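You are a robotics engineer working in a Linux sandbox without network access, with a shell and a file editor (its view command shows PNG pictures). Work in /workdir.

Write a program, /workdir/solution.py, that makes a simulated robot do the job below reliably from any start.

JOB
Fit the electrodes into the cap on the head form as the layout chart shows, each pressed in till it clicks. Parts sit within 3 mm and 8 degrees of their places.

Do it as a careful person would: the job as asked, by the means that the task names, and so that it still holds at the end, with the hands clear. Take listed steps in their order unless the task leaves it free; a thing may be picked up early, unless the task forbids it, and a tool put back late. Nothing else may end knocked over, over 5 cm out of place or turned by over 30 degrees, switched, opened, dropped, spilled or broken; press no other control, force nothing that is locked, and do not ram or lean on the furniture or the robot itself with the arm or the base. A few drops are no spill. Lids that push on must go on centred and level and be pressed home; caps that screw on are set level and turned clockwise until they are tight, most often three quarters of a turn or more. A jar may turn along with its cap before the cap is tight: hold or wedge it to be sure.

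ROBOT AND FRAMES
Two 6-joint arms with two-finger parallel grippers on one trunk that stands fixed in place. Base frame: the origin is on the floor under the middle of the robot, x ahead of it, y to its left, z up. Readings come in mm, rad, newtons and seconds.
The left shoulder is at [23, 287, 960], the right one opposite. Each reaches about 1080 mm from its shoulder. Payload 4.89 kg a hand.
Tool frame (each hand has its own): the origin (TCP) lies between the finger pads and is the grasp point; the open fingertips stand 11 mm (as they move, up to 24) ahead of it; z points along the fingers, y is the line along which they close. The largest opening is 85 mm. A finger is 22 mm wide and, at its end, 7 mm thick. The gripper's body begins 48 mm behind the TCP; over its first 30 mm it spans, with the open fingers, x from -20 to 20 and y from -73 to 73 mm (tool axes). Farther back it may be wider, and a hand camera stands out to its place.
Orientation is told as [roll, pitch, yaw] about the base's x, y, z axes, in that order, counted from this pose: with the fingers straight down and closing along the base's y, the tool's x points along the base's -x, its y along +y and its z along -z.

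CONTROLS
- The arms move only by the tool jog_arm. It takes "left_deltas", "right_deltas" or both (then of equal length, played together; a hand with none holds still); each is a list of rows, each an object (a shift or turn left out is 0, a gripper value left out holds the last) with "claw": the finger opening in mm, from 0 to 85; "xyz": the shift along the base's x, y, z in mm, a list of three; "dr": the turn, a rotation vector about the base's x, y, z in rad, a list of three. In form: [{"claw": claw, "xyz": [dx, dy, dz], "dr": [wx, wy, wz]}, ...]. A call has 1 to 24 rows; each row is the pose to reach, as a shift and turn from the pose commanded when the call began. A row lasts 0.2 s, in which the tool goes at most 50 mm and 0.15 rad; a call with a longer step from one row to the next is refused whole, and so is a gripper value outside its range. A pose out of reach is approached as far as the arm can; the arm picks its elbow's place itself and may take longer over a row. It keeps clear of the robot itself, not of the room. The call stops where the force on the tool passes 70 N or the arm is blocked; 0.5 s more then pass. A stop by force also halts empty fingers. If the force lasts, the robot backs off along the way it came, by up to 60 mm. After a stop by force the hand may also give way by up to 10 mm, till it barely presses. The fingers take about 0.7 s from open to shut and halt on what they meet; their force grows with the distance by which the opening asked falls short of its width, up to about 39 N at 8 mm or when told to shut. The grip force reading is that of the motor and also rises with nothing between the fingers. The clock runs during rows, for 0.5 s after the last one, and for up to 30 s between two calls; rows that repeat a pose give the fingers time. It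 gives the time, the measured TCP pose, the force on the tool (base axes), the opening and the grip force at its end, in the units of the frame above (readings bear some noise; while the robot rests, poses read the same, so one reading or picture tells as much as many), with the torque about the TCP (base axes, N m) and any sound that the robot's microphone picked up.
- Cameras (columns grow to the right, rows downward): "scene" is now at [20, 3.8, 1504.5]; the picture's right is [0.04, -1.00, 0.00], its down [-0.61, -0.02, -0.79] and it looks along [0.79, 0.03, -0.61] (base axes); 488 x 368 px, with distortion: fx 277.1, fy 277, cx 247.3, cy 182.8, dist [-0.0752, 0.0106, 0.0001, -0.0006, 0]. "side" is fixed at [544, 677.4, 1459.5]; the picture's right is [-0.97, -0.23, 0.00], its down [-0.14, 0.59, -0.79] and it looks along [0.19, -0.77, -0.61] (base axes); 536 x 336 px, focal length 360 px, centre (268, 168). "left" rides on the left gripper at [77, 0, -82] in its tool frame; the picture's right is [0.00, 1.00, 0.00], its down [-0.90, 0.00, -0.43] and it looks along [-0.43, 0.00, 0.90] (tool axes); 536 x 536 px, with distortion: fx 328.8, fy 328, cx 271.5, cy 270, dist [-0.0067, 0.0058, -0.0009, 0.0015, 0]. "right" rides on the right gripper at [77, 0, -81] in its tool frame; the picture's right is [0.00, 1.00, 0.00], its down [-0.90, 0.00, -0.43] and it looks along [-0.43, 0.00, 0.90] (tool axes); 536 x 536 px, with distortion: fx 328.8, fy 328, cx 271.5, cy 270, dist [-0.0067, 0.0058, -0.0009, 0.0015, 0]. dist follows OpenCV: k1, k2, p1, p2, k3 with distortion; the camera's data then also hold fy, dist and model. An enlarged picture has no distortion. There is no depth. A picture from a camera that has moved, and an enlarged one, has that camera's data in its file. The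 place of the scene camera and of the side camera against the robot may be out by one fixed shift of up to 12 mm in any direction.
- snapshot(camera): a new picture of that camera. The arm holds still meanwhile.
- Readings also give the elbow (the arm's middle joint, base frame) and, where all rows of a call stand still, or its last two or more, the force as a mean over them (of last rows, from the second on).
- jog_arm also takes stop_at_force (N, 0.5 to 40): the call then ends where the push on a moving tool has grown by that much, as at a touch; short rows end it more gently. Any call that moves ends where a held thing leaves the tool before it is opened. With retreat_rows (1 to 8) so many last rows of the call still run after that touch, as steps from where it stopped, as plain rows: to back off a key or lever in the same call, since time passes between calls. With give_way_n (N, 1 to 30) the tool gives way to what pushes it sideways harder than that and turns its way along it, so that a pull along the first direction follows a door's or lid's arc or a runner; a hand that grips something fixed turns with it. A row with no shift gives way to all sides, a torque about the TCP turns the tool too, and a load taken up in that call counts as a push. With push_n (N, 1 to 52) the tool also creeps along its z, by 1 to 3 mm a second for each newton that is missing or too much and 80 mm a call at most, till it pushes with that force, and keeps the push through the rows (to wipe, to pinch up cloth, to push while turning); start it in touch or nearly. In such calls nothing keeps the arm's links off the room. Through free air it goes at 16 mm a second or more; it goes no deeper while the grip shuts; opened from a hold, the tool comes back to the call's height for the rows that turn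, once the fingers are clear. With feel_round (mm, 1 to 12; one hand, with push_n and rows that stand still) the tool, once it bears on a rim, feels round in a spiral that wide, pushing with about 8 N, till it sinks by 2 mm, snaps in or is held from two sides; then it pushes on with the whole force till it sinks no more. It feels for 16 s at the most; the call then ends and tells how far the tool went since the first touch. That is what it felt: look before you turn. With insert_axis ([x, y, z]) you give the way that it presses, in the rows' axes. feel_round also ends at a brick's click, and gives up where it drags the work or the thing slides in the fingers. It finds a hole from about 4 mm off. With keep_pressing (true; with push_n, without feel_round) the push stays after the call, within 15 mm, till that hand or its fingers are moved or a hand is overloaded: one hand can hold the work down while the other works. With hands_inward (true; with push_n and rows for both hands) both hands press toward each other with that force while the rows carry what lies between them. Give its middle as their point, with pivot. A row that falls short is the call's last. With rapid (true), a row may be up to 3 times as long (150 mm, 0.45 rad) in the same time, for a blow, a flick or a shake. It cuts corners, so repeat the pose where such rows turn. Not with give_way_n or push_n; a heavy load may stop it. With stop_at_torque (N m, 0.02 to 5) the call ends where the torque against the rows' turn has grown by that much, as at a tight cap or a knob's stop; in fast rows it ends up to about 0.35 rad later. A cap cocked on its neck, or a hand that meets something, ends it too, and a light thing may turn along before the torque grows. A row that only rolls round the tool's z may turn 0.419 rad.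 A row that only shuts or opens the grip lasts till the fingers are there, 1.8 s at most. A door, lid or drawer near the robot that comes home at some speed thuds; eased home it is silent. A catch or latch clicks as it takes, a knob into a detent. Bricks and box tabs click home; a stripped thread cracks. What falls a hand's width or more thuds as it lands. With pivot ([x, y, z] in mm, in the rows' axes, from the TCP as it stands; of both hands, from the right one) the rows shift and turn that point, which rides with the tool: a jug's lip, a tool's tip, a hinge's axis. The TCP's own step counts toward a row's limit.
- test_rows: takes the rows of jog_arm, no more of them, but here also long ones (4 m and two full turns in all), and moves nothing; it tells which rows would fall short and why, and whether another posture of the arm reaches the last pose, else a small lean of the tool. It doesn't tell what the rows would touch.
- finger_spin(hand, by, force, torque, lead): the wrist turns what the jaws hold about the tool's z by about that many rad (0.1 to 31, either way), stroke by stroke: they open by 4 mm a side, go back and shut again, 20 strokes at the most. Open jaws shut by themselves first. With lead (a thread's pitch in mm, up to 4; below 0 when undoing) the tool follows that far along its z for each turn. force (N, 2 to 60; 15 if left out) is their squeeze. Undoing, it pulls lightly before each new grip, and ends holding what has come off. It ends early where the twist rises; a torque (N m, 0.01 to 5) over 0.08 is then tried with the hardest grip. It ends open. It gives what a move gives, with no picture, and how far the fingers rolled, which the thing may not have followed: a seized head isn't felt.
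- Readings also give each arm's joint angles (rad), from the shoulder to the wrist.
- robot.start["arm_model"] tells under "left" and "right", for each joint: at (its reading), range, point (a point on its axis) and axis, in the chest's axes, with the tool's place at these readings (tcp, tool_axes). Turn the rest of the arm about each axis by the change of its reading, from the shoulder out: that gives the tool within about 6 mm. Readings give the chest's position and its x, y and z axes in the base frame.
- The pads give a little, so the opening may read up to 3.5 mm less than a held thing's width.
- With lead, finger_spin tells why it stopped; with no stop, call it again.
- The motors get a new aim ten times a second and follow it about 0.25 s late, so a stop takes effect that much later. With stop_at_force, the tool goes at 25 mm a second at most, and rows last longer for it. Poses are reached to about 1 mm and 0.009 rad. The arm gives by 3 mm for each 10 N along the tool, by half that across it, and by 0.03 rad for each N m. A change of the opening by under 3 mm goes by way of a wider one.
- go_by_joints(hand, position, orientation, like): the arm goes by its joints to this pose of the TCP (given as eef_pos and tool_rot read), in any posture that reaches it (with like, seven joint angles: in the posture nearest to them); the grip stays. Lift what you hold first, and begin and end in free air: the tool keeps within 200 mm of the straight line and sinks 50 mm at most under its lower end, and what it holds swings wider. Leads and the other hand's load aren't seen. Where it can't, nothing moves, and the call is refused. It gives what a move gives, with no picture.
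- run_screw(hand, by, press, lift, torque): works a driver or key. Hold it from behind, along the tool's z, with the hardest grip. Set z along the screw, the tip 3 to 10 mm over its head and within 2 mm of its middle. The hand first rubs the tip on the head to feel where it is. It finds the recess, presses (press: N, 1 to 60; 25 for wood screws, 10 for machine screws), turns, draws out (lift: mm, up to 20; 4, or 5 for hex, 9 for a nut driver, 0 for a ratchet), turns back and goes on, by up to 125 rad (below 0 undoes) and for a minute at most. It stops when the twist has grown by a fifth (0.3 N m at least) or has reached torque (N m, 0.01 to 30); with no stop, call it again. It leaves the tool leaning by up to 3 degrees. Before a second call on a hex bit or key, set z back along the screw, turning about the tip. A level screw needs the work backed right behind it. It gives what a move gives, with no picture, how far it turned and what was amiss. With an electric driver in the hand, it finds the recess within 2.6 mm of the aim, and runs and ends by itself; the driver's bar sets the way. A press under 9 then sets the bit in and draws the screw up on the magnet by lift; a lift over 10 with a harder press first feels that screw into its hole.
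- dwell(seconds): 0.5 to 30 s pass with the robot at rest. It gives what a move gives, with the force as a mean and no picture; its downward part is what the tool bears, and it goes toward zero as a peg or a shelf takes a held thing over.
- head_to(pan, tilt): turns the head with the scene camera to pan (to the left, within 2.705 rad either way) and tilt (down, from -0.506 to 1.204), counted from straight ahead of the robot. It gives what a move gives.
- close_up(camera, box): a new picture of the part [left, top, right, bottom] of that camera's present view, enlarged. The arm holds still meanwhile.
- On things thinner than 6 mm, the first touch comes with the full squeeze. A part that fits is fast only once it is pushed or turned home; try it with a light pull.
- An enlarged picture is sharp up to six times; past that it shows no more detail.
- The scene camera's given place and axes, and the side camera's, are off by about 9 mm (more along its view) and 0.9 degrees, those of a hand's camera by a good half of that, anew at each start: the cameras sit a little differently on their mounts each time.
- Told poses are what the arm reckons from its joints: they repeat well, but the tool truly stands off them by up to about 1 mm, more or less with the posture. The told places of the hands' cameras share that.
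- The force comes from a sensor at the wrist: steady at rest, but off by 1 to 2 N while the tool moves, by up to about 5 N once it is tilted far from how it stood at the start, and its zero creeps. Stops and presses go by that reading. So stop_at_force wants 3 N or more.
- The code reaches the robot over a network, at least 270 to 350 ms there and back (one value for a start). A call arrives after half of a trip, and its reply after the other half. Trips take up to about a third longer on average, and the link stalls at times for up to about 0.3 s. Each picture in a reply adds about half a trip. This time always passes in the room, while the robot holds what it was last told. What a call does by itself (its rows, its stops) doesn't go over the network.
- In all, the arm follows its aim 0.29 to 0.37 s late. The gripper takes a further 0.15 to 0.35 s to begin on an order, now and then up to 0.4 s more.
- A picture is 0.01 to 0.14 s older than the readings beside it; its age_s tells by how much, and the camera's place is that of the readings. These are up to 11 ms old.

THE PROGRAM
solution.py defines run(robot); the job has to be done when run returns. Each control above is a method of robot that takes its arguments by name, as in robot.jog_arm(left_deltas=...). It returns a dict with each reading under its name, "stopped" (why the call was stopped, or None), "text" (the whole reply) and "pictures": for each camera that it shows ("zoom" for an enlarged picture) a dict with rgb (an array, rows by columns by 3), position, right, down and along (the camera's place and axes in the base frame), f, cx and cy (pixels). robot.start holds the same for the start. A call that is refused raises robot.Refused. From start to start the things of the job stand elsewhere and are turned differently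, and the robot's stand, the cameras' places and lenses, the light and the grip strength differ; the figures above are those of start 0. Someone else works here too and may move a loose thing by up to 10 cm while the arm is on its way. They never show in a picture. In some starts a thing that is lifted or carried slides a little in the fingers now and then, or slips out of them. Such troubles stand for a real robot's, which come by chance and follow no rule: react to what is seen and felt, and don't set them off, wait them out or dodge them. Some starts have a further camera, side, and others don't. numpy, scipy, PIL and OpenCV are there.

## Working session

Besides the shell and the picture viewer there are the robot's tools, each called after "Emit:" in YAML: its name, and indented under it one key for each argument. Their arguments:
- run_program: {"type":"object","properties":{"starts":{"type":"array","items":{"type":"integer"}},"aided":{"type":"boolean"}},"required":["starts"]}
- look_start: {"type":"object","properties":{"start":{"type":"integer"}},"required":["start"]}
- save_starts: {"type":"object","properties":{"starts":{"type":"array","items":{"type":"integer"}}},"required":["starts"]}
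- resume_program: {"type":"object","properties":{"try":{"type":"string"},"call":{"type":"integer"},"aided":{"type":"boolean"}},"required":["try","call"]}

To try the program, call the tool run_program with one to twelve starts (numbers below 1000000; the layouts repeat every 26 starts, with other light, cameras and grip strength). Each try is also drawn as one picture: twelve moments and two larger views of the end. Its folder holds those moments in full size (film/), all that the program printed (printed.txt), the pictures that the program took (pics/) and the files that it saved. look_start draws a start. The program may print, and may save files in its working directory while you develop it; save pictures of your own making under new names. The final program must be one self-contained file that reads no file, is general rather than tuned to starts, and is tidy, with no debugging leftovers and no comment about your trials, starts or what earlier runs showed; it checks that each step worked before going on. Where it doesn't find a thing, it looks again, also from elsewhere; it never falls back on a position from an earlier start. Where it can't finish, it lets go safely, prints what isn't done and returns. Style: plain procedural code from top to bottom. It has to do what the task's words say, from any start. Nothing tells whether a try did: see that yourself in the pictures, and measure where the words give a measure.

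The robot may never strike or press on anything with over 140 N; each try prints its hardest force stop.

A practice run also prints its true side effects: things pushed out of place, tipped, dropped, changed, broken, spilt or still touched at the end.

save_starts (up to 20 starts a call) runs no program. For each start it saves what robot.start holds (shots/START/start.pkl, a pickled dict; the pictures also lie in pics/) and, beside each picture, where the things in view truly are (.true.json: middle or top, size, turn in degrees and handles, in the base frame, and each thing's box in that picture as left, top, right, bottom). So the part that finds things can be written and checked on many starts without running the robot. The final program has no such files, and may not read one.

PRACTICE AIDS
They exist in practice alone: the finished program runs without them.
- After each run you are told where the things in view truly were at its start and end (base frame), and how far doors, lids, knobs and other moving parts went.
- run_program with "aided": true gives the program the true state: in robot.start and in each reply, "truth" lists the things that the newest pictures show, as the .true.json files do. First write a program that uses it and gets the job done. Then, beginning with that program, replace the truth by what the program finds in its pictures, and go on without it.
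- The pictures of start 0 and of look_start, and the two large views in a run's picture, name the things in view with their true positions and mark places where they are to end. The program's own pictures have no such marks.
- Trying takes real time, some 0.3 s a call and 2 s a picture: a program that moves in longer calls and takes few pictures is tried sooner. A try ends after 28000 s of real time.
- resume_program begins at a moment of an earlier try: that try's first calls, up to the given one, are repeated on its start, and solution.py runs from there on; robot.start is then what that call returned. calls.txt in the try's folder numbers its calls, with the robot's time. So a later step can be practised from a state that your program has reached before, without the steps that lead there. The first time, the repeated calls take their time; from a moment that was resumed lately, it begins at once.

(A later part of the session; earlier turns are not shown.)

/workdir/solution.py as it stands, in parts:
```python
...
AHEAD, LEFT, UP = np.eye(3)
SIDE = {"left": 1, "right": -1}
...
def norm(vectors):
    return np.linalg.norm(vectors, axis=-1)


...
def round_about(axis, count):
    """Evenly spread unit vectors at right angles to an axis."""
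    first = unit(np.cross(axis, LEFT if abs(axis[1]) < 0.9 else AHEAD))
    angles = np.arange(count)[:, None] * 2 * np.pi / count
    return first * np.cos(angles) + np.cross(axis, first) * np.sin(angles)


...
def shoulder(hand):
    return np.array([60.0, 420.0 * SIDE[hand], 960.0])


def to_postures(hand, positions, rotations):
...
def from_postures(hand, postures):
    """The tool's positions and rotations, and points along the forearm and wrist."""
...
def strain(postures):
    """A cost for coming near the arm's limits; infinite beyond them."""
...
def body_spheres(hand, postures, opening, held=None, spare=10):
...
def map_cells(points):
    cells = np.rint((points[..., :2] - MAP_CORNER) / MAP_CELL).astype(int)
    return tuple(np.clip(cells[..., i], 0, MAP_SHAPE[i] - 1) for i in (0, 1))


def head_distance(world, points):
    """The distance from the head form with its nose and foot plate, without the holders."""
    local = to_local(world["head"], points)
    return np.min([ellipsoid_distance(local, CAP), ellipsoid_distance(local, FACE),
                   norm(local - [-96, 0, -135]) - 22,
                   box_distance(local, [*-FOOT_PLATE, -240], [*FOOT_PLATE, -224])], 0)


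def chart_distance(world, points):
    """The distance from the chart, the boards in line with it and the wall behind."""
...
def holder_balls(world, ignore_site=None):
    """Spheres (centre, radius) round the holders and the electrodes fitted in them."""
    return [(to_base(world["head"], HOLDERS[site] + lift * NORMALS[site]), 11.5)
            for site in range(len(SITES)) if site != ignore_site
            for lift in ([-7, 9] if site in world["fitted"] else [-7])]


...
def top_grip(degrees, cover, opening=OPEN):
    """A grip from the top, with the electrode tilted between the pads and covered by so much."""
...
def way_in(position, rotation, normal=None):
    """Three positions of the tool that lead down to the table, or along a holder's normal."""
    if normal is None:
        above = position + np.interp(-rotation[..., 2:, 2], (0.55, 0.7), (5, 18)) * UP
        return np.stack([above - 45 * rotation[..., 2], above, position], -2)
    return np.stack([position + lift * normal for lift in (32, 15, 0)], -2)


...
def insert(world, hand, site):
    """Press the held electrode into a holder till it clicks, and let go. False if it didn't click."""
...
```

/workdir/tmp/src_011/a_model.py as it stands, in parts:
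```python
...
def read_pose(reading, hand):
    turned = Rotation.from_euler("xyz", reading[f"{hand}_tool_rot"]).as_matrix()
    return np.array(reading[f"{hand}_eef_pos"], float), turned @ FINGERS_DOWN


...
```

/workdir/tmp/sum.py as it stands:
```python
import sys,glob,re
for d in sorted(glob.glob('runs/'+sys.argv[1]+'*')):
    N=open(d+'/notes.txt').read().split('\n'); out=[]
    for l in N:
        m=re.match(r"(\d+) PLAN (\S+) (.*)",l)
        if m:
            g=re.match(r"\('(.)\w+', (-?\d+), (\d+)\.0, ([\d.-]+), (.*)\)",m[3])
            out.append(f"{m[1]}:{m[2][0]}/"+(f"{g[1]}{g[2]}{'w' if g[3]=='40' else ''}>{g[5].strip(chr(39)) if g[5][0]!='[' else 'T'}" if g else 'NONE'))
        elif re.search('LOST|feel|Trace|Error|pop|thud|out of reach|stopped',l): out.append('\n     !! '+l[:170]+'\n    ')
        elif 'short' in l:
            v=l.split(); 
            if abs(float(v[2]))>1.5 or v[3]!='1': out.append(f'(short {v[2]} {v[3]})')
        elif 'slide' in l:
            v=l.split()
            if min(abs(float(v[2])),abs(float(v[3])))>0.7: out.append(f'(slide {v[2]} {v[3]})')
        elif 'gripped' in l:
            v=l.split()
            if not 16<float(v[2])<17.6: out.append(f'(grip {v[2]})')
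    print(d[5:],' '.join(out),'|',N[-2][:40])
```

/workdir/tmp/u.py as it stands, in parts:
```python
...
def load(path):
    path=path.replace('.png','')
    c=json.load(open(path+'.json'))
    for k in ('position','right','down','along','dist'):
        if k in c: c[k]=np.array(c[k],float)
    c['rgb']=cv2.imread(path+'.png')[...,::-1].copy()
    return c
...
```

```bash
cd /workdir && ls shots/17 shots/17/pics && cat tmp/t5.py && cat tmp/t16.py && python3 -c "
import pickle,json
s=pickle.load(open('shots/17/start.pkl','rb'))
for j in s['arm_model']['left']['joints'] if 'joints' in s['arm_model']['left'] else [s['arm_model']['left']]: print(j)
"; cat tmp/t19.py | head -60
```

```text
shots/17:
pics
start.pkl

shots/17/pics:
000_left.json
000_left.png
000_left.true.json
000_right.json
000_right.png
000_right.true.json
000_scene.json
000_scene.png
000_scene.true.json
000_side.json
000_side.png
000_side.true.json
import sys; sys.path.insert(0,'tmp'); sys.path.insert(0,'.')
from u import *
import solution as S, time
np.set_printoptions(precision=1,suppress=True,linewidth=200)
D=pickle.load(open('tmp/layouts.pkl','rb')); W=pickle.load(open('runs/007_start17/world.pkl','rb')); D[17]['head']=W['head']; D[17]['chart']=W['chart']
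LAY={'Fz':'orange','FC4':'blue','FCz':'yellow','FC3':'red','C4':'blue','C2':'blue','Cz':'green','C1':'red','C3':'red','CP4':'blue','CP3':'red'}
def setup(s,seed=0):
    d=D[s]; st=pickle.load(open(f'shots/{s}/start.pkl','rb'))
    class R:
        start=st; rows=0
        def jog_arm(s,**k):
            s.rows+=len(k.get('left_deltas',k.get('right_deltas')))+4
            return {'stopped':None,'text':'','left_grip_width':29,'right_grip_width':29}
    w=S._new(R()); w['opening']={'left':29,'right':29}
    for h in S.SIDE: S.park(w,h)
    w['head']=h=d['head']; w['head_for']={'left':h,'right':h}
    w['chart']=d['chart'] if s not in(5,10) else (S.to_base(h,np.array([250,230,-93.])),S.chart_axes(S.yaw_of(h)))
    w['layout']={i:LAY.get(n) for i,n in enumerate(S.NAMES)}
    cells=np.moveaxis(np.indices(S.MAP_SHAPE),0,-1)*2.+S.MAP_CORNER; cells=np.dstack([cells,np.full(S.MAP_SHAPE,735.)]); q=S.to_local(h,cells)
    free=(q[...,0]>-250)&(q[...,0]<450)&(q[...,1]>-277)&(q[...,1]<420)&~((abs(q[...,0])<72)&(abs(abs(q[...,1])-182)<43))
    cols=list(LAY.values()); np.random.default_rng(seed+s).shuffle(cols)
    for t,c in zip(d['E'],cols):
        p=np.array(t['centre']); l=S.to_local(h,p)
        if abs(l[0])<88 and abs(l[1])<84 and abs(l[0])/88+abs(l[1])/84<1.9:
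            k=int(abs(l[1])-84>abs(l[0])-88); l[k]=np.sign(l[k])*(88,84)[k]; p=S.to_base(h,l)
        ax=S.UP if t['tilt']<45 else S.turn(np.random.default_rng(seed+s).uniform(0,7)*S.UP)@S.AHEAD
        p[2]=738 if t['tilt']<45 else 728.5
        w['loose'].append({'colour':c,'centre':p,'axis':ax}); free|=S.norm(cells[...,:2]-p[:2])<12
    w['free']=free; w['room']=np.maximum(S.distance_transform_edt(free)-.5,0)*2
    return w
def name(p):
    g=p['grip']; return f"{p['hand'][0]}{np.degrees(np.arctan2(g['axis'][0],-g['axis'][2])):.0f}{'w' if g['opening']>30 else ''}>{S.NAMES[p['site']] if 'site' in p else 'T'}"
def step(w,one=None):
        w['tight']=min(o.get('tries',0) for o in w['loose'])>1
        one,hand,th=S.choose_next(w,[one] if one else [o for o in w['loose'] if o.get('tries',0)==min(o.get('tries',0) for o in w['loose'])])
        rest=[o for o in w['loose'] if o is not one]
        ok=S.go_and_see(w,hand,one['centre'],(210,270,340,420)); eye=S.hand_camera(w,hand)[0]
        tag='' if ok else '!see'
        m=S.sight_margin(w,eye,one['centre'])[0]; sl=np.arccos(S.unit(eye-one['centre'])[2])
        if m<9 or sl>.5: tag+=f'(m{m:.0f} s{sl:.1f})'
        p=S.plan_move(w,one,th,one.get('tries',0)>0)
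        if not p and one.get('tries',0)<2: one['tries']=one.get('tries',0)+1; return 'later'
        if not p: w['loose']=rest; return f"NOPLAN{S.to_local(w['head'],one['centre'])[:2].round()}"+tag
        hand,grip,R=p['hand'],p['grip'],p['rotation']; pos=one['centre']-R@grip['centre']
        if not(S.take_turn(w,hand) and S.go_before(w,hand,pos,R)): tag+='!pick'
        w['pose'][hand]=(S.way_in(pos,R)[0],R); w['loose']=rest; w['held'][hand]=grip
        m=S.sight_margin(w,S.hand_camera(w,hand)[0],one['centre'])[0]
        if m<5: tag+=f'(pre{m:.0f})'
        c,ax=S.seat(w['head'],p['site']) if 'site' in p else p['rest']; n=ax if 'site' in p else None
        cs,Rs=S.approaches(w,hand,[grip],c,ax,p.get('site')); pos=c-Rs[0]@grip['centre']
        if not S.go_before(w,hand,pos,Rs[0],n): tag+='!bring'
        w['pose'][hand]=(S.way_in(pos,Rs[0],n)[0],Rs[0]); w['held'][hand]=None
        if 'site' in p: w['fitted'].append(p['site'])
        else: w['loose'].append({'colour':one['colour'],'centre':c,'axis':ax if grip['opening']<30 else S.turn(np.random.uniform(0,7)*S.UP)@one['axis']})
        return name(p)+(f"[{p['cost']:.0f}]" if p['cost']>4.5 else '')+tag
def dry(w):
    out=[]
    while w['loose'] and len(out)<20: out.append(step(w))
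    return out
if __name__=='__main__':
    for s in map(int,sys.argv[1:]):
        w=setup(s); t=time.time(); o=dry(w); print(s,' '.join(o),f'| {w["robot"].rows*.2:.0f}s cpu{time.time()-t:.0f}',flush=True)
import sys; sys.path.insert(0,'tmp'); sys.path.insert(0,'.')
from u import *
import solution as S
np.set_printoptions(precision=2,suppress=True,linewidth=200)
def diag(w,p,tilts=range(-70,76,5),cover=13,opening=40,spare=3,hands=S.SIDE):
    res=[]
    for hand in hands:
      for tilt in tilts:
        g=S.top_grip(tilt,cover,opening)
        side=S.round_about(S.UP,180); fr=np.stack([np.cross(side,S.UP),side,np.broadcast_to(S.UP,side.shape)],2)
        R=fr@np.array([np.cross(S.LEFT,g['axis']),S.LEFT,g['axis']])
        ways=S.way_in(p-R@g['centre'],R)
        P=S.to_postures(hand,ways.reshape(-1,3),np.repeat(R,3,0))
        ok=np.isfinite(S.strain(P).reshape(-1,3).max(1))
        if not ok.any(): continue
        P=P[np.repeat(ok,3)]
        c,r=S.body_spheres(hand,P,opening,None,spare)
        h=c[...,2]-w['table']
        ds=np.array([S.head_distance(w,c),S.chart_distance(w,c)-.6*spare,np.hypot(w['room'][S.map_cells(c)],np.maximum(h-15,0)),h,np.min([S.norm(c-a)-b for a,b in S.holder_balls(w)],0)])-r
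        ds=ds.reshape(5,-1,3*len(r)); d=ds.min(0); k=d.min(1).argmax(); j=d[k].argmin()
        res.append((round(d.min(1)[k],1),hand,tilt,P[3*k+2],divmod(int(j),len(r)),['head','chart','room','table','holder'][ds[:,k,j].argmin()],ds[:,k].min(1)))
    return sorted(res,key=lambda r:-r[0])
if __name__=='__main__':
  w=pickle.load(open('runs/011_start43/world.pkl','rb')); print(w['head'],S.to_local(w['head'],w['chart'][0]),S.yaw_of((0,w['chart'][1]@S.chart_axes(0).T)),w['loose'],list(w['head_for']))
  for p in ([1029,192,738],[945,223,738]):
    for r in diag(w,np.array(p,float),list(range(-45,65,5))+[63,65,67,69,71],10,29,hands=['left'])[:5]: print('  ',*r)
  im=np.uint8(w['free'])*255; im=np.dstack([im]*3)
  for o in w['loose']: cv2.circle(im,tuple(int(i) for i in S.map_cells(o['centre'])[::-1]),3,(255,0,0),-1)
  save('a',cv2.resize(im[150:500,400:800][::-1,::-1],None,fx=2,fy=2,interpolation=0))
{'at': [-0.52028, -0.54681, 0.0, 1.90904, 1.36153, 1.5708, -0.52011], 'range': [[-2.96706, 2.96706], [-1.65806, 1.95477], [0.0, 0.0], [0.03491, 2.86234], [-1.15192, 4.76475], [-2.96706, 2.96706], [-3.05433, 3.05433]], 'point': [[60.0, 420.0, 0.0], [128.6, 300.3, 0.0], [128.6, 300.3, 0.0], [-128.3, 304.1, 363.0], [204.5, 494.7, 444.2], [267.6, 384.5, 444.2], [354.3, 434.2, 344.2]], 'axis': [[0.0, 0.0, -1.0], [-0.4971, 0.8677, 0.0], [0.0, 0.0, 0.0], [-0.4971, 0.8677, 0.0], [0.4971, -0.8677, 0.0], [0.8677, 0.4971, -0.0006], [0.0005, 0.0003, 1.0]], 'slides': [False, False, False, False, False, False, False], 'tcp': [354.3, 434.2, 202.1], 'tool_axes': [[-1.0, -0.0002, 0.0005], [-0.0002, 1.0, -0.0003], [-0.0005, -0.0003, -1.0]]}
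import sys; sys.path.insert(0,'tmp'); sys.path.insert(0,'.')
from u import *
import solution as S
np.set_printoptions(precision=0,suppress=True,linewidth=200)
head,out=pickle.load(open('runs/012_start39/probe.pkl','rb'))
pts=np.vstack([c-9*n+9.8*S.round_about(n,24) for c,n in (S.seat(head,s) for s in range(17))])
def seg(a,u,lo,hi):
    t=np.clip((pts-a)@u,lo,hi); d=S.norm(pts-a-t[:,None]*u); k=d.argmin(); return f'{d[k]:5.1f}@{t[k]:4.0f}'
h='left'
for along,inw,pose,text in out:
    P=S.to_postures(h,*pose); links=S.from_postures(h,P)[2][0]; hd=P[0,0]; o=np.array([np.cos(hd),np.sin(hd),0]); i=np.cross(o,S.UP)
    first=S.shoulder(h)+P[0,1]*o+P[0,2]*S.UP; u=S.unit(links[1]-links[0]); second=first+134*i; v=np.cos(P[0,3])*o+np.sin(P[0,3])*S.UP; third=second+100*v
    print(f'{along:5}{inw:5}',' fore',seg(first+7*i,u,0,392),' fore-10',seg(first+7*i,u,-10,392),' w1',seg(first,i,-10,134),' w2',seg(second,v,0,100),' w2-15',seg(second,v,-15,100),' w3',seg(third,pose[1][:,2],0,60),'slope %.0f'%np.degrees(np.arcsin(u[2])))
```

Emit:
look_start:
  start: 17

```text
clock: 0.0
left_eef_pos: [354.3, 434.0, 1162.2]
left_tool_rot: [0.0, 0.0, 0.0]
left_force: [0.0, 0.0, 0.0]
left_wrist_torque: [0.0, 0.0, 0.0]
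left_grip_width: 85.2
left_gripper_force: 0.0
left_joint angles: [-0.52, -0.546, 0.0, 1.909, 1.361, 1.571, -0.52]
left_elbow: [-128.1, 304.1, 1322.9]
right_eef_pos: [473.6, -28.0, 1159.7]
right_tool_rot: [0.0, 0.0, 0.0]
right_force: [0.0, 0.0, 0.0]
right_wrist_torque: [0.0, 0.0, 0.0]
right_grip_width: 85.2
right_gripper_force: 0.0
right_joint angles: [0.522, 0.147, 0.0, 1.368, 1.517, 1.571, 0.522]
right_elbow: [111.1, -382.9, 1379.8]
chest position: [0.1, -0.1, 960.1]
chest axes: [[1.0, 0.0, 0.0], [0.0, 1.0, 0.0], [0.0, 0.0, 1.0]]
head pan, tilt: [0.368, 0.735]
pictures: runs/013_start17/pics/000_scene.png, runs/013_start17/pics/000_right.png, runs/013_start17/pics/000_left.png, runs/013_start17/pics/000_side.png
```

View /workdir/runs/013_start17/pics/000_side.png

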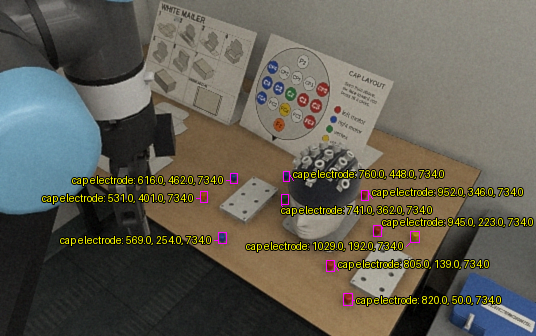

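```bash
cd /workdir && python3 tmp/t16.py; ls runs/011_start43 runs/011_start43/film; python3 - <<'E'
import json
for t in json.load(open('shots/17/pics/000_side.true.json')): print(t if isinstance(t,str) else {k:v for k,v in t.items() if k!='box'})
E
```

```text
(array([815.96, 279.92, 952.32]), array([[ 0.71, -0.71,  0.  ],
       [ 0.71,  0.71,  0.  ],
       [ 0.  ,  0.  ,  1.  ]])) [270.24 277.15 -91.14] 0.681545668157991 [{'colour': 'blue', 'centre': array([1226.8 , -147.9 ,  737.42]), 'axis': array([0., 0., 1.])}, {'colour': 'red', 'centre': array([946.7 , 224.99, 737.68]), 'axis': array([0., 0., 1.])}, {'colour': 'yellow', 'centre': array([1029.  ,  192.71,  737.68]), 'axis': array([0., 0., 1.])}] ['right', 'left']
   -11.5 left 63 [   0.14  787.95 -130.66    0.39   -1.06    2.01] (2, 49) chart [ -9.96 -11.49  40.69  17.28  50.57]
   -11.8 left 60 [   0.13  800.77 -105.05    0.25   -1.03    1.86] (1, 52) head [-11.78  -7.04  41.43  17.41  39.73]
   -12.3 left 65 [   0.13  773.29 -156.52    0.59   -1.04    2.23] (2, 49) chart [-11.4  -12.26  25.06  17.19  49.34]
   -12.6 left 67 [   0.13  761.4  -179.11    0.78   -0.99    2.44] (1, 53) head [-12.6  -12.28   2.78   6.96  37.87]
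   -17.1 left 69 [   0.13  758.71 -193.48    0.86   -0.99    2.52] (2, 49) chart [-16.21 -17.15 -10.91  -8.31  40.  ]
   -1.3 left 0 [ -0.07 796.7   42.8   -0.    -0.     1.78] (2, 51) holder [  1.56 151.23  19.47  16.67  -1.28]
   -2.6 left -5 [ -0.09 801.72  43.57  -0.01   0.09   1.67] (2, 51) holder [  0.72 159.78  22.13  16.96  -2.58]
   -2.6 left 5 [ -0.09 801.72  43.57  -0.01   0.09  -1.48] (2, 51) holder [  0.72 110.49  22.13  16.96  -2.58]
   -6.3 left -15 [ -0.14 801.91  35.72   0.01   0.26   1.54] (2, 50) holder [  0.98 159.47  27.57  17.42  -6.3 ]
   -6.3 left 15 [ -0.14 801.91  35.72   0.01   0.26  -1.6 ] (2, 50) holder [  0.98 133.19  27.57  17.42  -6.3 ]
runs/011_start43:
calls.txt
film
film.png
log.pkl
notes.txt
pics
printed.txt
solution.py
world.pkl

runs/011_start43/film:
00_0s.png
01_38s.png
02_86s.png
03_145s.png
04_210s.png
05_292s.png
06_406s.png
07_562s.png
08_737s.png
09_913s.png
10_1073s.png
11_1226s.png
time_s
things
```

```bash
cd /workdir && cat > tmp/t20.py <<'E'
import sys; sys.path.insert(0,'tmp'); sys.path.insert(0,'.')
from u import *
import solution as S
from solution import *
np.set_printoptions(precision=2,suppress=True,linewidth=200)
FORE=[(-10,59),(18,59),(45,59),(85,53),(125,46),(165,46),(205,46),(245,46),(285,46),(325,46)]
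def links(hand,P):
    heading,out,up,pitch,lean,spin=P.T[:,:,None]
    outward=np.cos(heading)*AHEAD+np.sin(heading)*LEFT; inward=SIDE[hand]*np.cross(outward,UP)
    first=shoulder(hand)+out*outward+up*UP; second=first+134*inward
    third=second+S.WRIST_LINK*(np.cos(pitch)*outward+np.sin(pitch)*UP)
    st=np.hypot(out,up); cos=(392**2+st**2-425**2)/(2*392*st); slope=np.arctan2(up,out)-np.arccos(np.clip(cos,-1,1))
    te=-np.cos(slope)*outward-np.sin(slope)*UP
    rot=S.from_postures(hand,P)[1]
    L=[first+7*inward+te*l for l,r in FORE]+[first+inward*l for l in(70,105)]+[second+(third-second)*p for p in(-.15,.2,.55,.9)]+[third+rot[:,:,2]*l for l in(-18,15)]
    return np.stack(L,1),np.array([r for l,r in FORE]+[42,42]+[45,45,42,42]+[42,42])
def diag(w,p,tilts,cover,opening,hand,flip,spare=2):
    res=[]; S.WRIST_LINK=-100. if flip else 100.
    for tilt in tilts:
        g=S.top_grip(tilt,cover,opening)
        side=S.round_about(S.UP,180); fr=np.stack([np.cross(side,S.UP),side,np.broadcast_to(S.UP,side.shape)],2)
        R=fr@np.array([np.cross(S.LEFT,g['axis']),S.LEFT,g['axis']])
        ways=S.way_in(p-R@g['centre'],R)
        P=S.to_postures(hand,ways.reshape(-1,3),np.repeat(R,3,0))
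        Q=P.copy(); Q[:,5]=0; Q[:,4]*=1.2/1.35
        ok=np.isfinite(S.strain(Q).reshape(-1,3).max(1))
        if not ok.any(): continue
        P=P[np.repeat(ok,3)]
        c,r=S.body_spheres(hand,P,opening,None,spare); c=c[:,:43]; r=r[:43]
        L,lr=links(hand,P); c=np.concatenate([c,L],1); r=np.r_[r,lr+spare]
        h=c[...,2]-w['table']
        ds=np.array([S.head_distance(w,c),S.chart_distance(w,c)-.6*spare,np.hypot(w['room'][S.map_cells(c)],np.maximum(h-15,0)),h,np.min([S.norm(c-a)-b for a,b in S.holder_balls(w)],0)])-r
        ds=ds.reshape(5,-1,3*len(r)); d=ds.min(0); k=d.min(1).argmax(); j=d[k].argmin()
        res.append((round(d.min(1)[k],1),hand,tilt,P[3*k+2],divmod(int(j),len(r)),['head','chart','room','table','holder'][ds[:,k,j].argmin()],ds[:,k].min(1)))
    return sorted(res,key=lambda r:-r[0])
if __name__=='__main__':
  w=pickle.load(open('runs/011_start43/world.pkl','rb'))
  for fitted in (w['fitted'],[]):
   w['fitted']=fitted
   for p in ([1029,192,738],[945,223,738]):
    for hand in SIDE:
     for flip in (0,1):
      print(len(fitted),p,hand,flip)
      for r in diag(w,np.array(p,float),list(range(-65,65,5))+[63,65,67,69,71],10,29,hand,flip)[:3]: print('  ',*r)
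E
python3 tmp/t20.py
```

```text
9 [1029, 192, 738] left 0
   -19.4 left 60 [   0.13  789.28 -115.83    0.36   -1.01    1.99] (2, 55) head [-19.35 -17.3   40.84  17.41  32.68]
   -21.0 left 63 [   0.13  773.37 -145.49    0.56   -1.01    2.21] (1, 55) head [-20.97 -20.18  13.59  17.28  43.71]
   -22.2 left 65 [   0.12  760.7  -167.71    0.73   -0.97    2.4 ] (1, 56) head [-22.23 -19.49  -7.91   5.76  31.05]
9 [1029, 192, 738] left 1
   -51.5 left 63 [ -0.13 807.7   -3.57   1.1    0.11  -3.08] (2, 44) holder [-50.58 142.76  16.77  17.28 -51.51]
   -55.2 left -65 [ -0.13 800.5  -10.2    1.13   0.11   0.05] (2, 44) holder [-51.   143.18  -7.27 -34.41 -55.15]
   -55.2 left 65 [ -0.13 800.5  -10.2    1.13   0.11  -3.09] (2, 44) holder [-51.   143.18  13.53  17.19 -55.15]
9 [1029, 192, 738] right 0
9 [1029, 192, 738] right 1
9 [945, 223, 738] left 0
   -3.8 left -5 [ -0.09 801.72  43.57  -0.01   0.09   1.67] (2, 54) holder [  0.72 151.34  22.13  16.96  -3.77]
   -3.8 left 5 [ -0.09 801.72  43.57  -0.01   0.09  -1.48] (2, 54) holder [  0.72 111.09  22.13  16.96  -3.77]
   -5.7 left 0 [ -0.07 796.7   42.8   -0.    -0.     1.64] (2, 54) holder [ -3.02 141.62  21.25  16.67  -5.72]
9 [945, 223, 738] left 1
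   -42.4 left -60 [ -0.24 808.17  -2.5    0.9    0.64   0.45] (2, 44) holder [-38.74 156.65  11.4  -22.51 -42.4 ]
   -42.4 left 60 [ -0.24 808.17  -2.5    0.9    0.64  -2.69] (2, 44) holder [-38.74 156.65  11.4   17.41 -42.4 ]
   -45.8 left 63 [ -0.26 807.95 -12.22   0.93   0.7   -2.69] (2, 44) holder [-33.37 157.23  11.05  17.28 -45.84]
9 [945, 223, 738] right 0
9 [945, 223, 738] right 1
0 [1029, 192, 738] left 0
   -19.4 left 60 [   0.13  789.28 -115.83    0.36   -1.01    1.99] (2, 55) head [-19.35 -17.3   40.84  17.41  33.68]
   -21.0 left 63 [   0.13  773.37 -145.49    0.56   -1.01    2.21] (1, 55) head [-20.97 -20.18  13.59  17.28  43.71]
   -22.2 left 65 [   0.12  760.7  -167.71    0.73   -0.97    2.4 ] (1, 56) head [-22.23 -19.49  -7.91   5.76  31.05]
0 [1029, 192, 738] left 1
   -51.5 left 63 [ -0.13 807.7   -3.57   1.1    0.11  -3.08] (2, 44) holder [-50.58 142.76  16.77  17.28 -51.51]
   -55.2 left -65 [ -0.13 800.5  -10.2    1.13   0.11   0.05] (2, 44) holder [-51.   143.18  -7.27 -34.41 -55.15]
   -55.2 left 65 [ -0.13 800.5  -10.2    1.13   0.11  -3.09] (2, 44) holder [-51.   143.18  13.53  17.19 -55.15]
0 [1029, 192, 738] right 0
0 [1029, 192, 738] right 1
0 [945, 223, 738] left 0
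   7.6 left 0 [ -0.07 796.7   42.8   -0.    -0.     1.96] (2, 44) holder [  8.44 141.62  15.19  16.67   7.61]
   3.1 left 5 [ -0.05 785.15  39.36   0.03  -0.08   1.97] (2, 38) holder [  3.21 136.52  13.37  16.96   3.11]
   0.7 left -5 [ -0.09 801.72  43.57  -0.01   0.09   1.67] (2, 34) head [  0.72 151.34  22.13  16.96   1.06]
0 [945, 223, 738] left 1
   -41.2 left 71 [ -0.28 804.24 -38.94   1.06   0.85  -2.74] (2, 43) holder [-39.47 158.24   5.8   14.83 -41.2 ]
   -42.4 left -60 [ -0.24 808.17  -2.5    0.9    0.64   0.45] (2, 44) holder [-38.74 156.65  11.4  -22.51 -42.4 ]
   -42.4 left 60 [ -0.24 808.17  -2.5    0.9    0.64  -2.69] (2, 44) holder [-38.74 156.65  11.4   17.41 -42.4 ]
0 [945, 223, 738] right 0
0 [945, 223, 738] right 1
```

```bash
cd /workdir && python3 - <<'E'
import json
for c in ('side','scene'):
  for t in json.load(open(f'shots/17/pics/000_{c}.true.json'))['things']:
    if 'electrode' not in str(t.get('name',t.get('what',''))): print(c,str(t)[:400])
print(str(json.load(open(f'shots/17/pics/000_side.true.json'))['things'][0]))
E
cat runs/011_start43/printed.txt | head; python3 tmp/sum.py 011 2>/dev/null | cut -c1-260 | head -30
```

```text
{'name': 'cap electrode', 'centre': [531.0, 401.0, 734.0], 'size': [17.0, 17.0, 27.0], 'yaw': -66.0, 'tilt': 0, 'foot_top_z': [720.0, 747.0], 'box': [200, 191, 207, 202]}
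Not done: no red electrode is in FC3.
Not done: no yellow electrode is in FCz.
011_start35 52:b/l-15>CP4 79:r/r-15>CP3 102:r/l-45>C3 (short 2.51 1) 125:g/l-15>Cz 148:b/l0>C2 170:b/l-15>C4 194:b/l0>FC4 217:y/r15>FCz (slide 1.76 2.12) 241:o/r0>Fz 263:r/r0>C1 (slide -1.43 -1.37) 290:r/r0>FC3 | 311 real 845.53 cpu 26.11
011_start37 55:b/l0>CP4 78:g/l-15>Cz 103:r/r-15>CP3 131:b/l0>C4 (slide 1.08 1.01) 152:b/l0>C2 175:r/l-30>C1 201:r/r-30>C3 (slide 1.33 1.05) 227:b/r-15>FC4 248:r/r0>FC3 271:y/r0>FCz 293:o/r0>Fz (slide 1.05 3.98) | 316 real 809.73 cpu 27.62
011_start40 50:g/l-15>Cz 78:b/l-15>CP4 (slide -2.66 -3.57) (short -1.78 1) 104:r/r0>CP3 126:r/r0>C1 (slide -0.86 -1.03) 147:r/r0>C3 (slide -0.81 2.85) 173:b/l-15>C4 196:b/l0>C2 218:r/r0>FC3 241:b/l0>FC4 265:y/r0>FCz 
     !! 272    >> jog_arm stopped in row 8 (right hand): the held thing left the tool; the commanded pose is now the measured one thud []
     
     !! 272 LOST
     276:o/r0>Fz 300:y/r60>T 322:y/r0>FCz | 345 real 907.79 cpu 30.63
011_start43 54:r/l55>CP3 (slide 1.13 1.63) 82:r/l45>C3 104:r/l15>C1 (slide -0.92 -1.12) 129:r/NONE 132:b/l0>CP4 153:g/l-15>Cz (slide 1.15 0.93) 173:b/l0>C2 (grip 0.) 183:b/l-30>C2 206:y/NONE 209:b/l0>C4 (slide 1.03 0.87) 230:o/l0>Fz (slide -0.71 1.66) 252:b/NO
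011_start44 62:b/l-45>CP4 90:b/l-30>C4 114:b/r-30>C2 (slide -10.33 -1.84) 139:r/r0>CP3 162:r/r0>C1 187:y/r0>FCz 210:r/r-15>C3 (grip 0.) 221:N/NONE 226:r/NONE 231:o/l30>Fz 
     !! 239    >> jog_arm stopped in row 20 (left hand): the held thing left the tool; the commanded pose is now the measured one thud []
     
     !! 239 LOST
     248:r/r60>T 267:r/r0>C3 296:b/l-30>FC4 (slide -9. -1.6) 320:g/l-15>Cz (slide 0.92 2.72) 343:o/NONE 346:r/l0>FC3 (slide 0.85 12.79) 370:o/l40w>T (grip 24.3) 391:o/NONE 396:o/l0w>T 417:o/r60>T 443:o/r0>Fz | 468 real 1158.99 cpu 45.33
011_start45 50:o/l0>Fz (slide 0.79 0.83) 75:g/r15>Cz 99:b/l0>CP4 122:r/r0>CP3 146:b/l0>C4 155:b/NONE 158:b/l-15>C4 182:b/r-15>C2 203:r/r-15>C1 226:r/r0>C3 248:N/NONE 251:r/r-15>FC3 275:y/r-30>FCz 301:b/r0w>T (grip 28.3) 321:b/l60>T 340:b/l0>FC4 | 363 real 950.
011_start46 59:b/l-30>CP4 88:r/r0>CP3 111:g/r0>Cz 133:b/r0>C2 158:b/r-15>C4 (slide -1.81 -0.84) 179:y/r-30>FCz 206:r/r0>C3 (slide 0.75 3.38) 231:r/r15>C1 (slide 1.08 1.07) 258:b/r15>FC4 281:r/r15>FC3 303:o/r-30>Fz 312:o/l60>T 338:o/l0>Fz | 362 real 933.98 cpu 
011_start51 61:b/l0>CP4 84:g/l-30>Cz (slide -0.84 -1.12) 110:o/l0>Fz 136:r/r-15>CP3 160:b/r0>C4 (slide 1.04 1.77) 185:b/r-15>C2 209:r/r0>C1 230:r/r0>C3 255:b/r0>FC4 280:r/r-15>FC3 303:y/r0>FCz | 326 real 817.93 cpu 26.74
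011_start54 56:r/r0>CP3 (grip 0.) 67:r/r0>CP3 (slide 1.32 1.43) 92:b/l-15>CP4 115:r/r0>C1 (slide 0.92 0.93) 142:r/r60>T 166:r/r0>C3 191:r/r15>FC3 (slide 0.83 23.47) 214:y/r0>FCz 237:g/r-15>Cz (slide 1.32 11.56) 261:b/r-15>C2 286:b/r-30>C4 310:b/l0>FC4 334:o/l0
011_start58 59:b/l-15>CP4 82:b/l0>C4 
     !! 89 LOST
     95:g/r0>Cz (slide 0.92 0.82) 115:y/r-15>FCz (short 1.82 1) 138:r/r-30>CP3 
     !! 146 LOST
     150:r/r-15>CP3 
     !! 157    >> jog_arm stopped in row 9 (right hand): the held thing left the tool; the commanded pose is now the measured one None []
     
     !! 157 LOST
     163:r/NONE 165:N/NONE 168:r/r-15>CP3 190:b/r-15>C4 213:N/NONE 216:o/r-15>Fz 
     !! 223    >> jog_arm None pop []
     (slide -1.54 -1.56) 245:r/r-120>T 269:r/l60>T 299:b/l60>T 323:b/r0>C2 345:r/r0>C1 
     !! 353    >> jog_arm stopped in row 13 (right hand): the held thing left the tool; the commanded pose is now the measured one thud []
     
```

View /workdir/runs/011_start43/film.png

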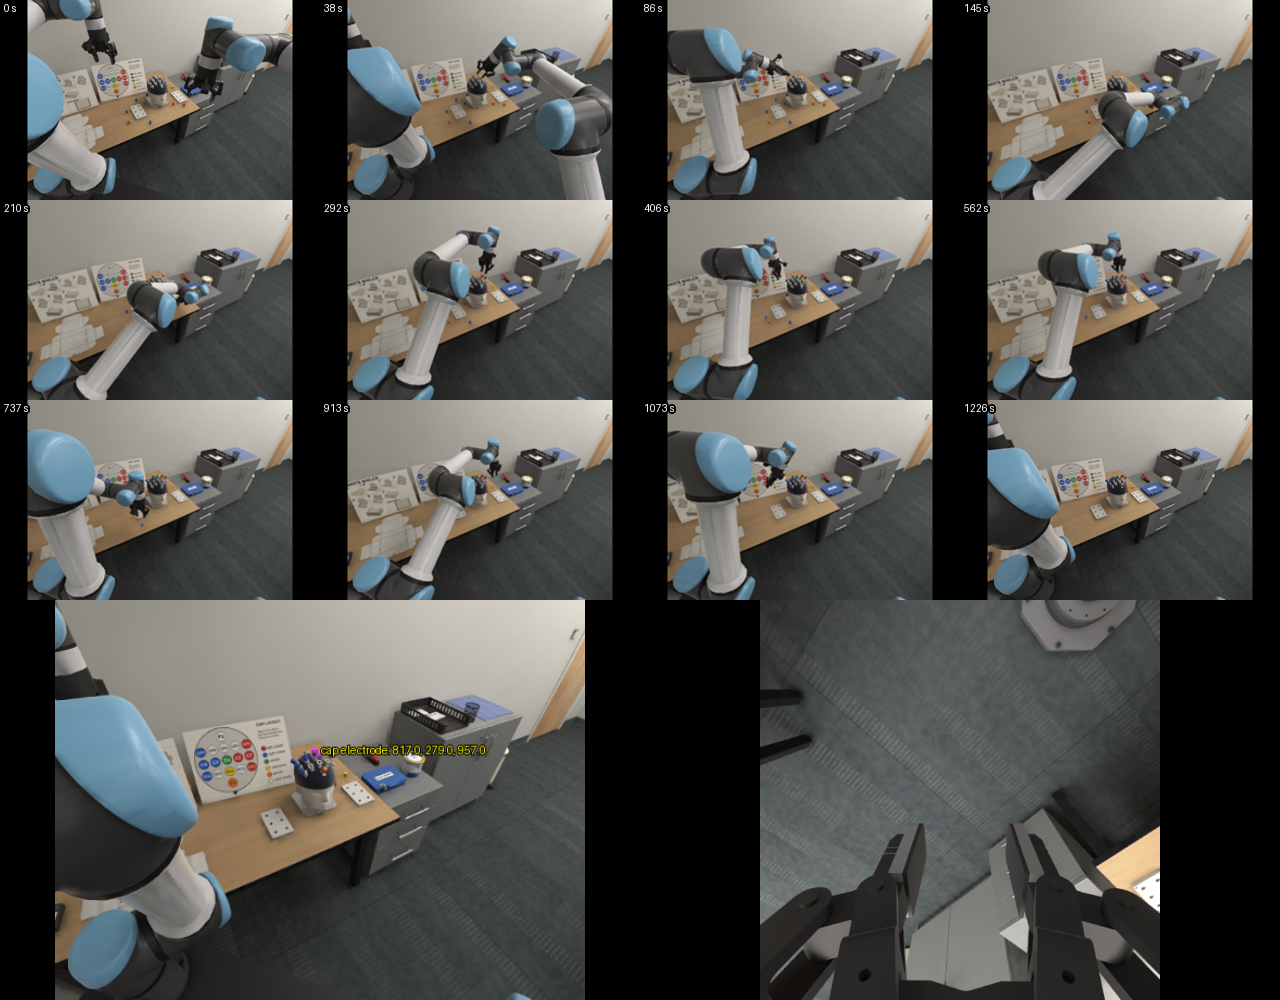

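```bash
cd /workdir && cat > tmp/t21.py <<'E'
import sys; sys.path.insert(0,'tmp'); sys.path.insert(0,'.')
from u import *
import glob, solution as S, re, collections
C=collections.Counter()
for f in sorted(glob.glob('runs/01[01]_*/log.pkl')+glob.glob('runs/009_*/log.pkl')):
    L=pickle.load(open(f,'rb')); best=(1e9,)
    for i,e in enumerate(L):
        for l in e['text'].split('\n'):
            if re.search('lean|reach|itself|block|touch',l): C[(f[5:16],l[:230])]+=1
        for h in S.SIDE:
            if f'{h}_eef_pos' not in e: continue
            P=S.to_postures(h,*S.read_pose(e,h)); c,r=S.body_spheres(h,P,29)
            d=(S.norm(c[0,41:43,None]-c[0,43:52])-r[41:43,None]).min()
            if d<best[0]: best=(round(d,1),i,h,P[0,3:].round(2))
    print(f[5:16],best)
for k,v in C.items(): print(v,k)
E
python3 tmp/t21.py | cut -c1-300 | head -60; cat tmp/sum.py
```

```text
009_start0/ (np.float64(70.0), 28, 'left', array([-0.08,  0.57, -1.05]))
009_start1/ (np.float64(62.2), 177, 'left', array([ 0.27,  0.69, -0.44]))
009_start28 (np.float64(54.9), 483, 'right', array([ 0.1 , -0.68,  0.82]))
009_start30 (np.float64(69.5), 266, 'left', array([0.31, 0.84, 0.09]))
009_start31 (np.float64(62.9), 81, 'left', array([ 0.3 ,  0.66, -0.51]))
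009_start32 (np.float64(44.8), 47, 'right', array([ 0.66, -0.76,  0.9 ]))
009_start33 (np.float64(62.9), 31, 'left', array([ 0.13,  1.01, -1.53]))
009_start34 (np.float64(75.6), 260, 'left', array([-0.33,  0.59, -0.33]))
010_start36 (np.float64(25.2), 388, 'left', array([-0.57,  0.94, -0.89]))
010_start38 (np.float64(53.7), 30, 'left', array([ 0.03,  1.01, -1.42]))
010_start39 (np.float64(55.9), 245, 'left', array([-0.85,  0.73, -0.53]))
010_start41 (np.float64(65.2), 137, 'right', array([-0.01, -1.1 ,  1.56]))
010_start42 (np.float64(73.9), 11, 'right', array([ 0.  , -0.56,  1.15]))
010_start47 (np.float64(43.2), 42, 'right', array([ 0.65, -0.77,  0.89]))
011_start35 (np.float64(66.8), 34, 'left', array([ 0.17,  1.01, -1.58]))
011_start37 (np.float64(67.0), 37, 'left', array([ 0.18,  1.  , -1.58]))
011_start40 (np.float64(67.5), 32, 'left', array([ 0.18,  1.  , -1.59]))
011_start43 (np.float64(54.3), 87, 'left', array([-0.27,  0.75, -1.18]))
011_start44 (np.float64(62.0), 360, 'left', array([ 0.4 ,  0.81, -0.12]))
011_start45 (np.float64(66.5), 32, 'left', array([ 0.17,  1.  , -1.58]))
011_start46 (np.float64(36.9), 47, 'right', array([ 0.58, -0.82,  0.79]))
011_start51 (np.float64(35.9), 50, 'right', array([ 0.57, -0.83,  0.77]))
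011_start54 (np.float64(26.1), 162, 'right', array([-0.58, -0.93,  0.89]))
011_start58 (np.float64(28.2), 278, 'left', array([-0.45,  0.98, -1.04]))
1 ('009_start32', 'the right forearm leant on something, up to 11 N')
2 ('009_start32', 'the right forearm leant on something, up to 18 N')
1 ('009_start32', 'the right forearm leant on something, up to 9 N')
1 ('009_start32', 'the right forearm leant on something, up to 17 N')
1 ('009_start32', 'the right forearm leant on something, up to 14 N')
1 ('011_start58', 'the right forearm leant on something, up to 17 N')
1 ('011_start58', 'the right forearm leant on something, up to 20 N')
1 ('011_start58', 'the right forearm leant on something, up to 6 N')
import sys,glob,re
for d in sorted(glob.glob('runs/'+sys.argv[1]+'*')):
    N=open(d+'/notes.txt').read().split('\n'); out=[]
    for l in N:
        m=re.match(r"(\d+) PLAN (\S+) (.*)",l)
        if m:
            g=re.match(r"\('(.)\w+', (-?\d+), (\d+)\.0, ([\d.-]+), (.*)\)",m[3])
            out.append(f"{m[1]}:{m[2][0]}/"+(f"{g[1]}{g[2]}{'w' if g[3]=='40' else ''}>{g[5].strip(chr(39)) if g[5][0]!='[' else 'T'}" if g else 'NONE'))
        elif re.search('LOST|feel|Trace|Error|pop|thud|out of reach|stopped',l): out.append('\n     !! '+l[:170]+'\n    ')
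        elif 'short' in l:
            v=l.split(); 
            if abs(float(v[2]))>1.5 or v[3]!='1': out.append(f'(short {v[2]} {v[3]})')
        elif 'slide' in l:
            v=l.split()
            if min(abs(float(v[2])),abs(float(v[3])))>0.7: out.append(f'(slide {v[2]} {v[3]})')
        elif 'gripped' in l:
            v=l.split()
            if not 16<float(v[2])<17.6: out.append(f'(grip {v[2]})')
    print(d[5:],' '.join(out),'|',N[-2][:40])
```

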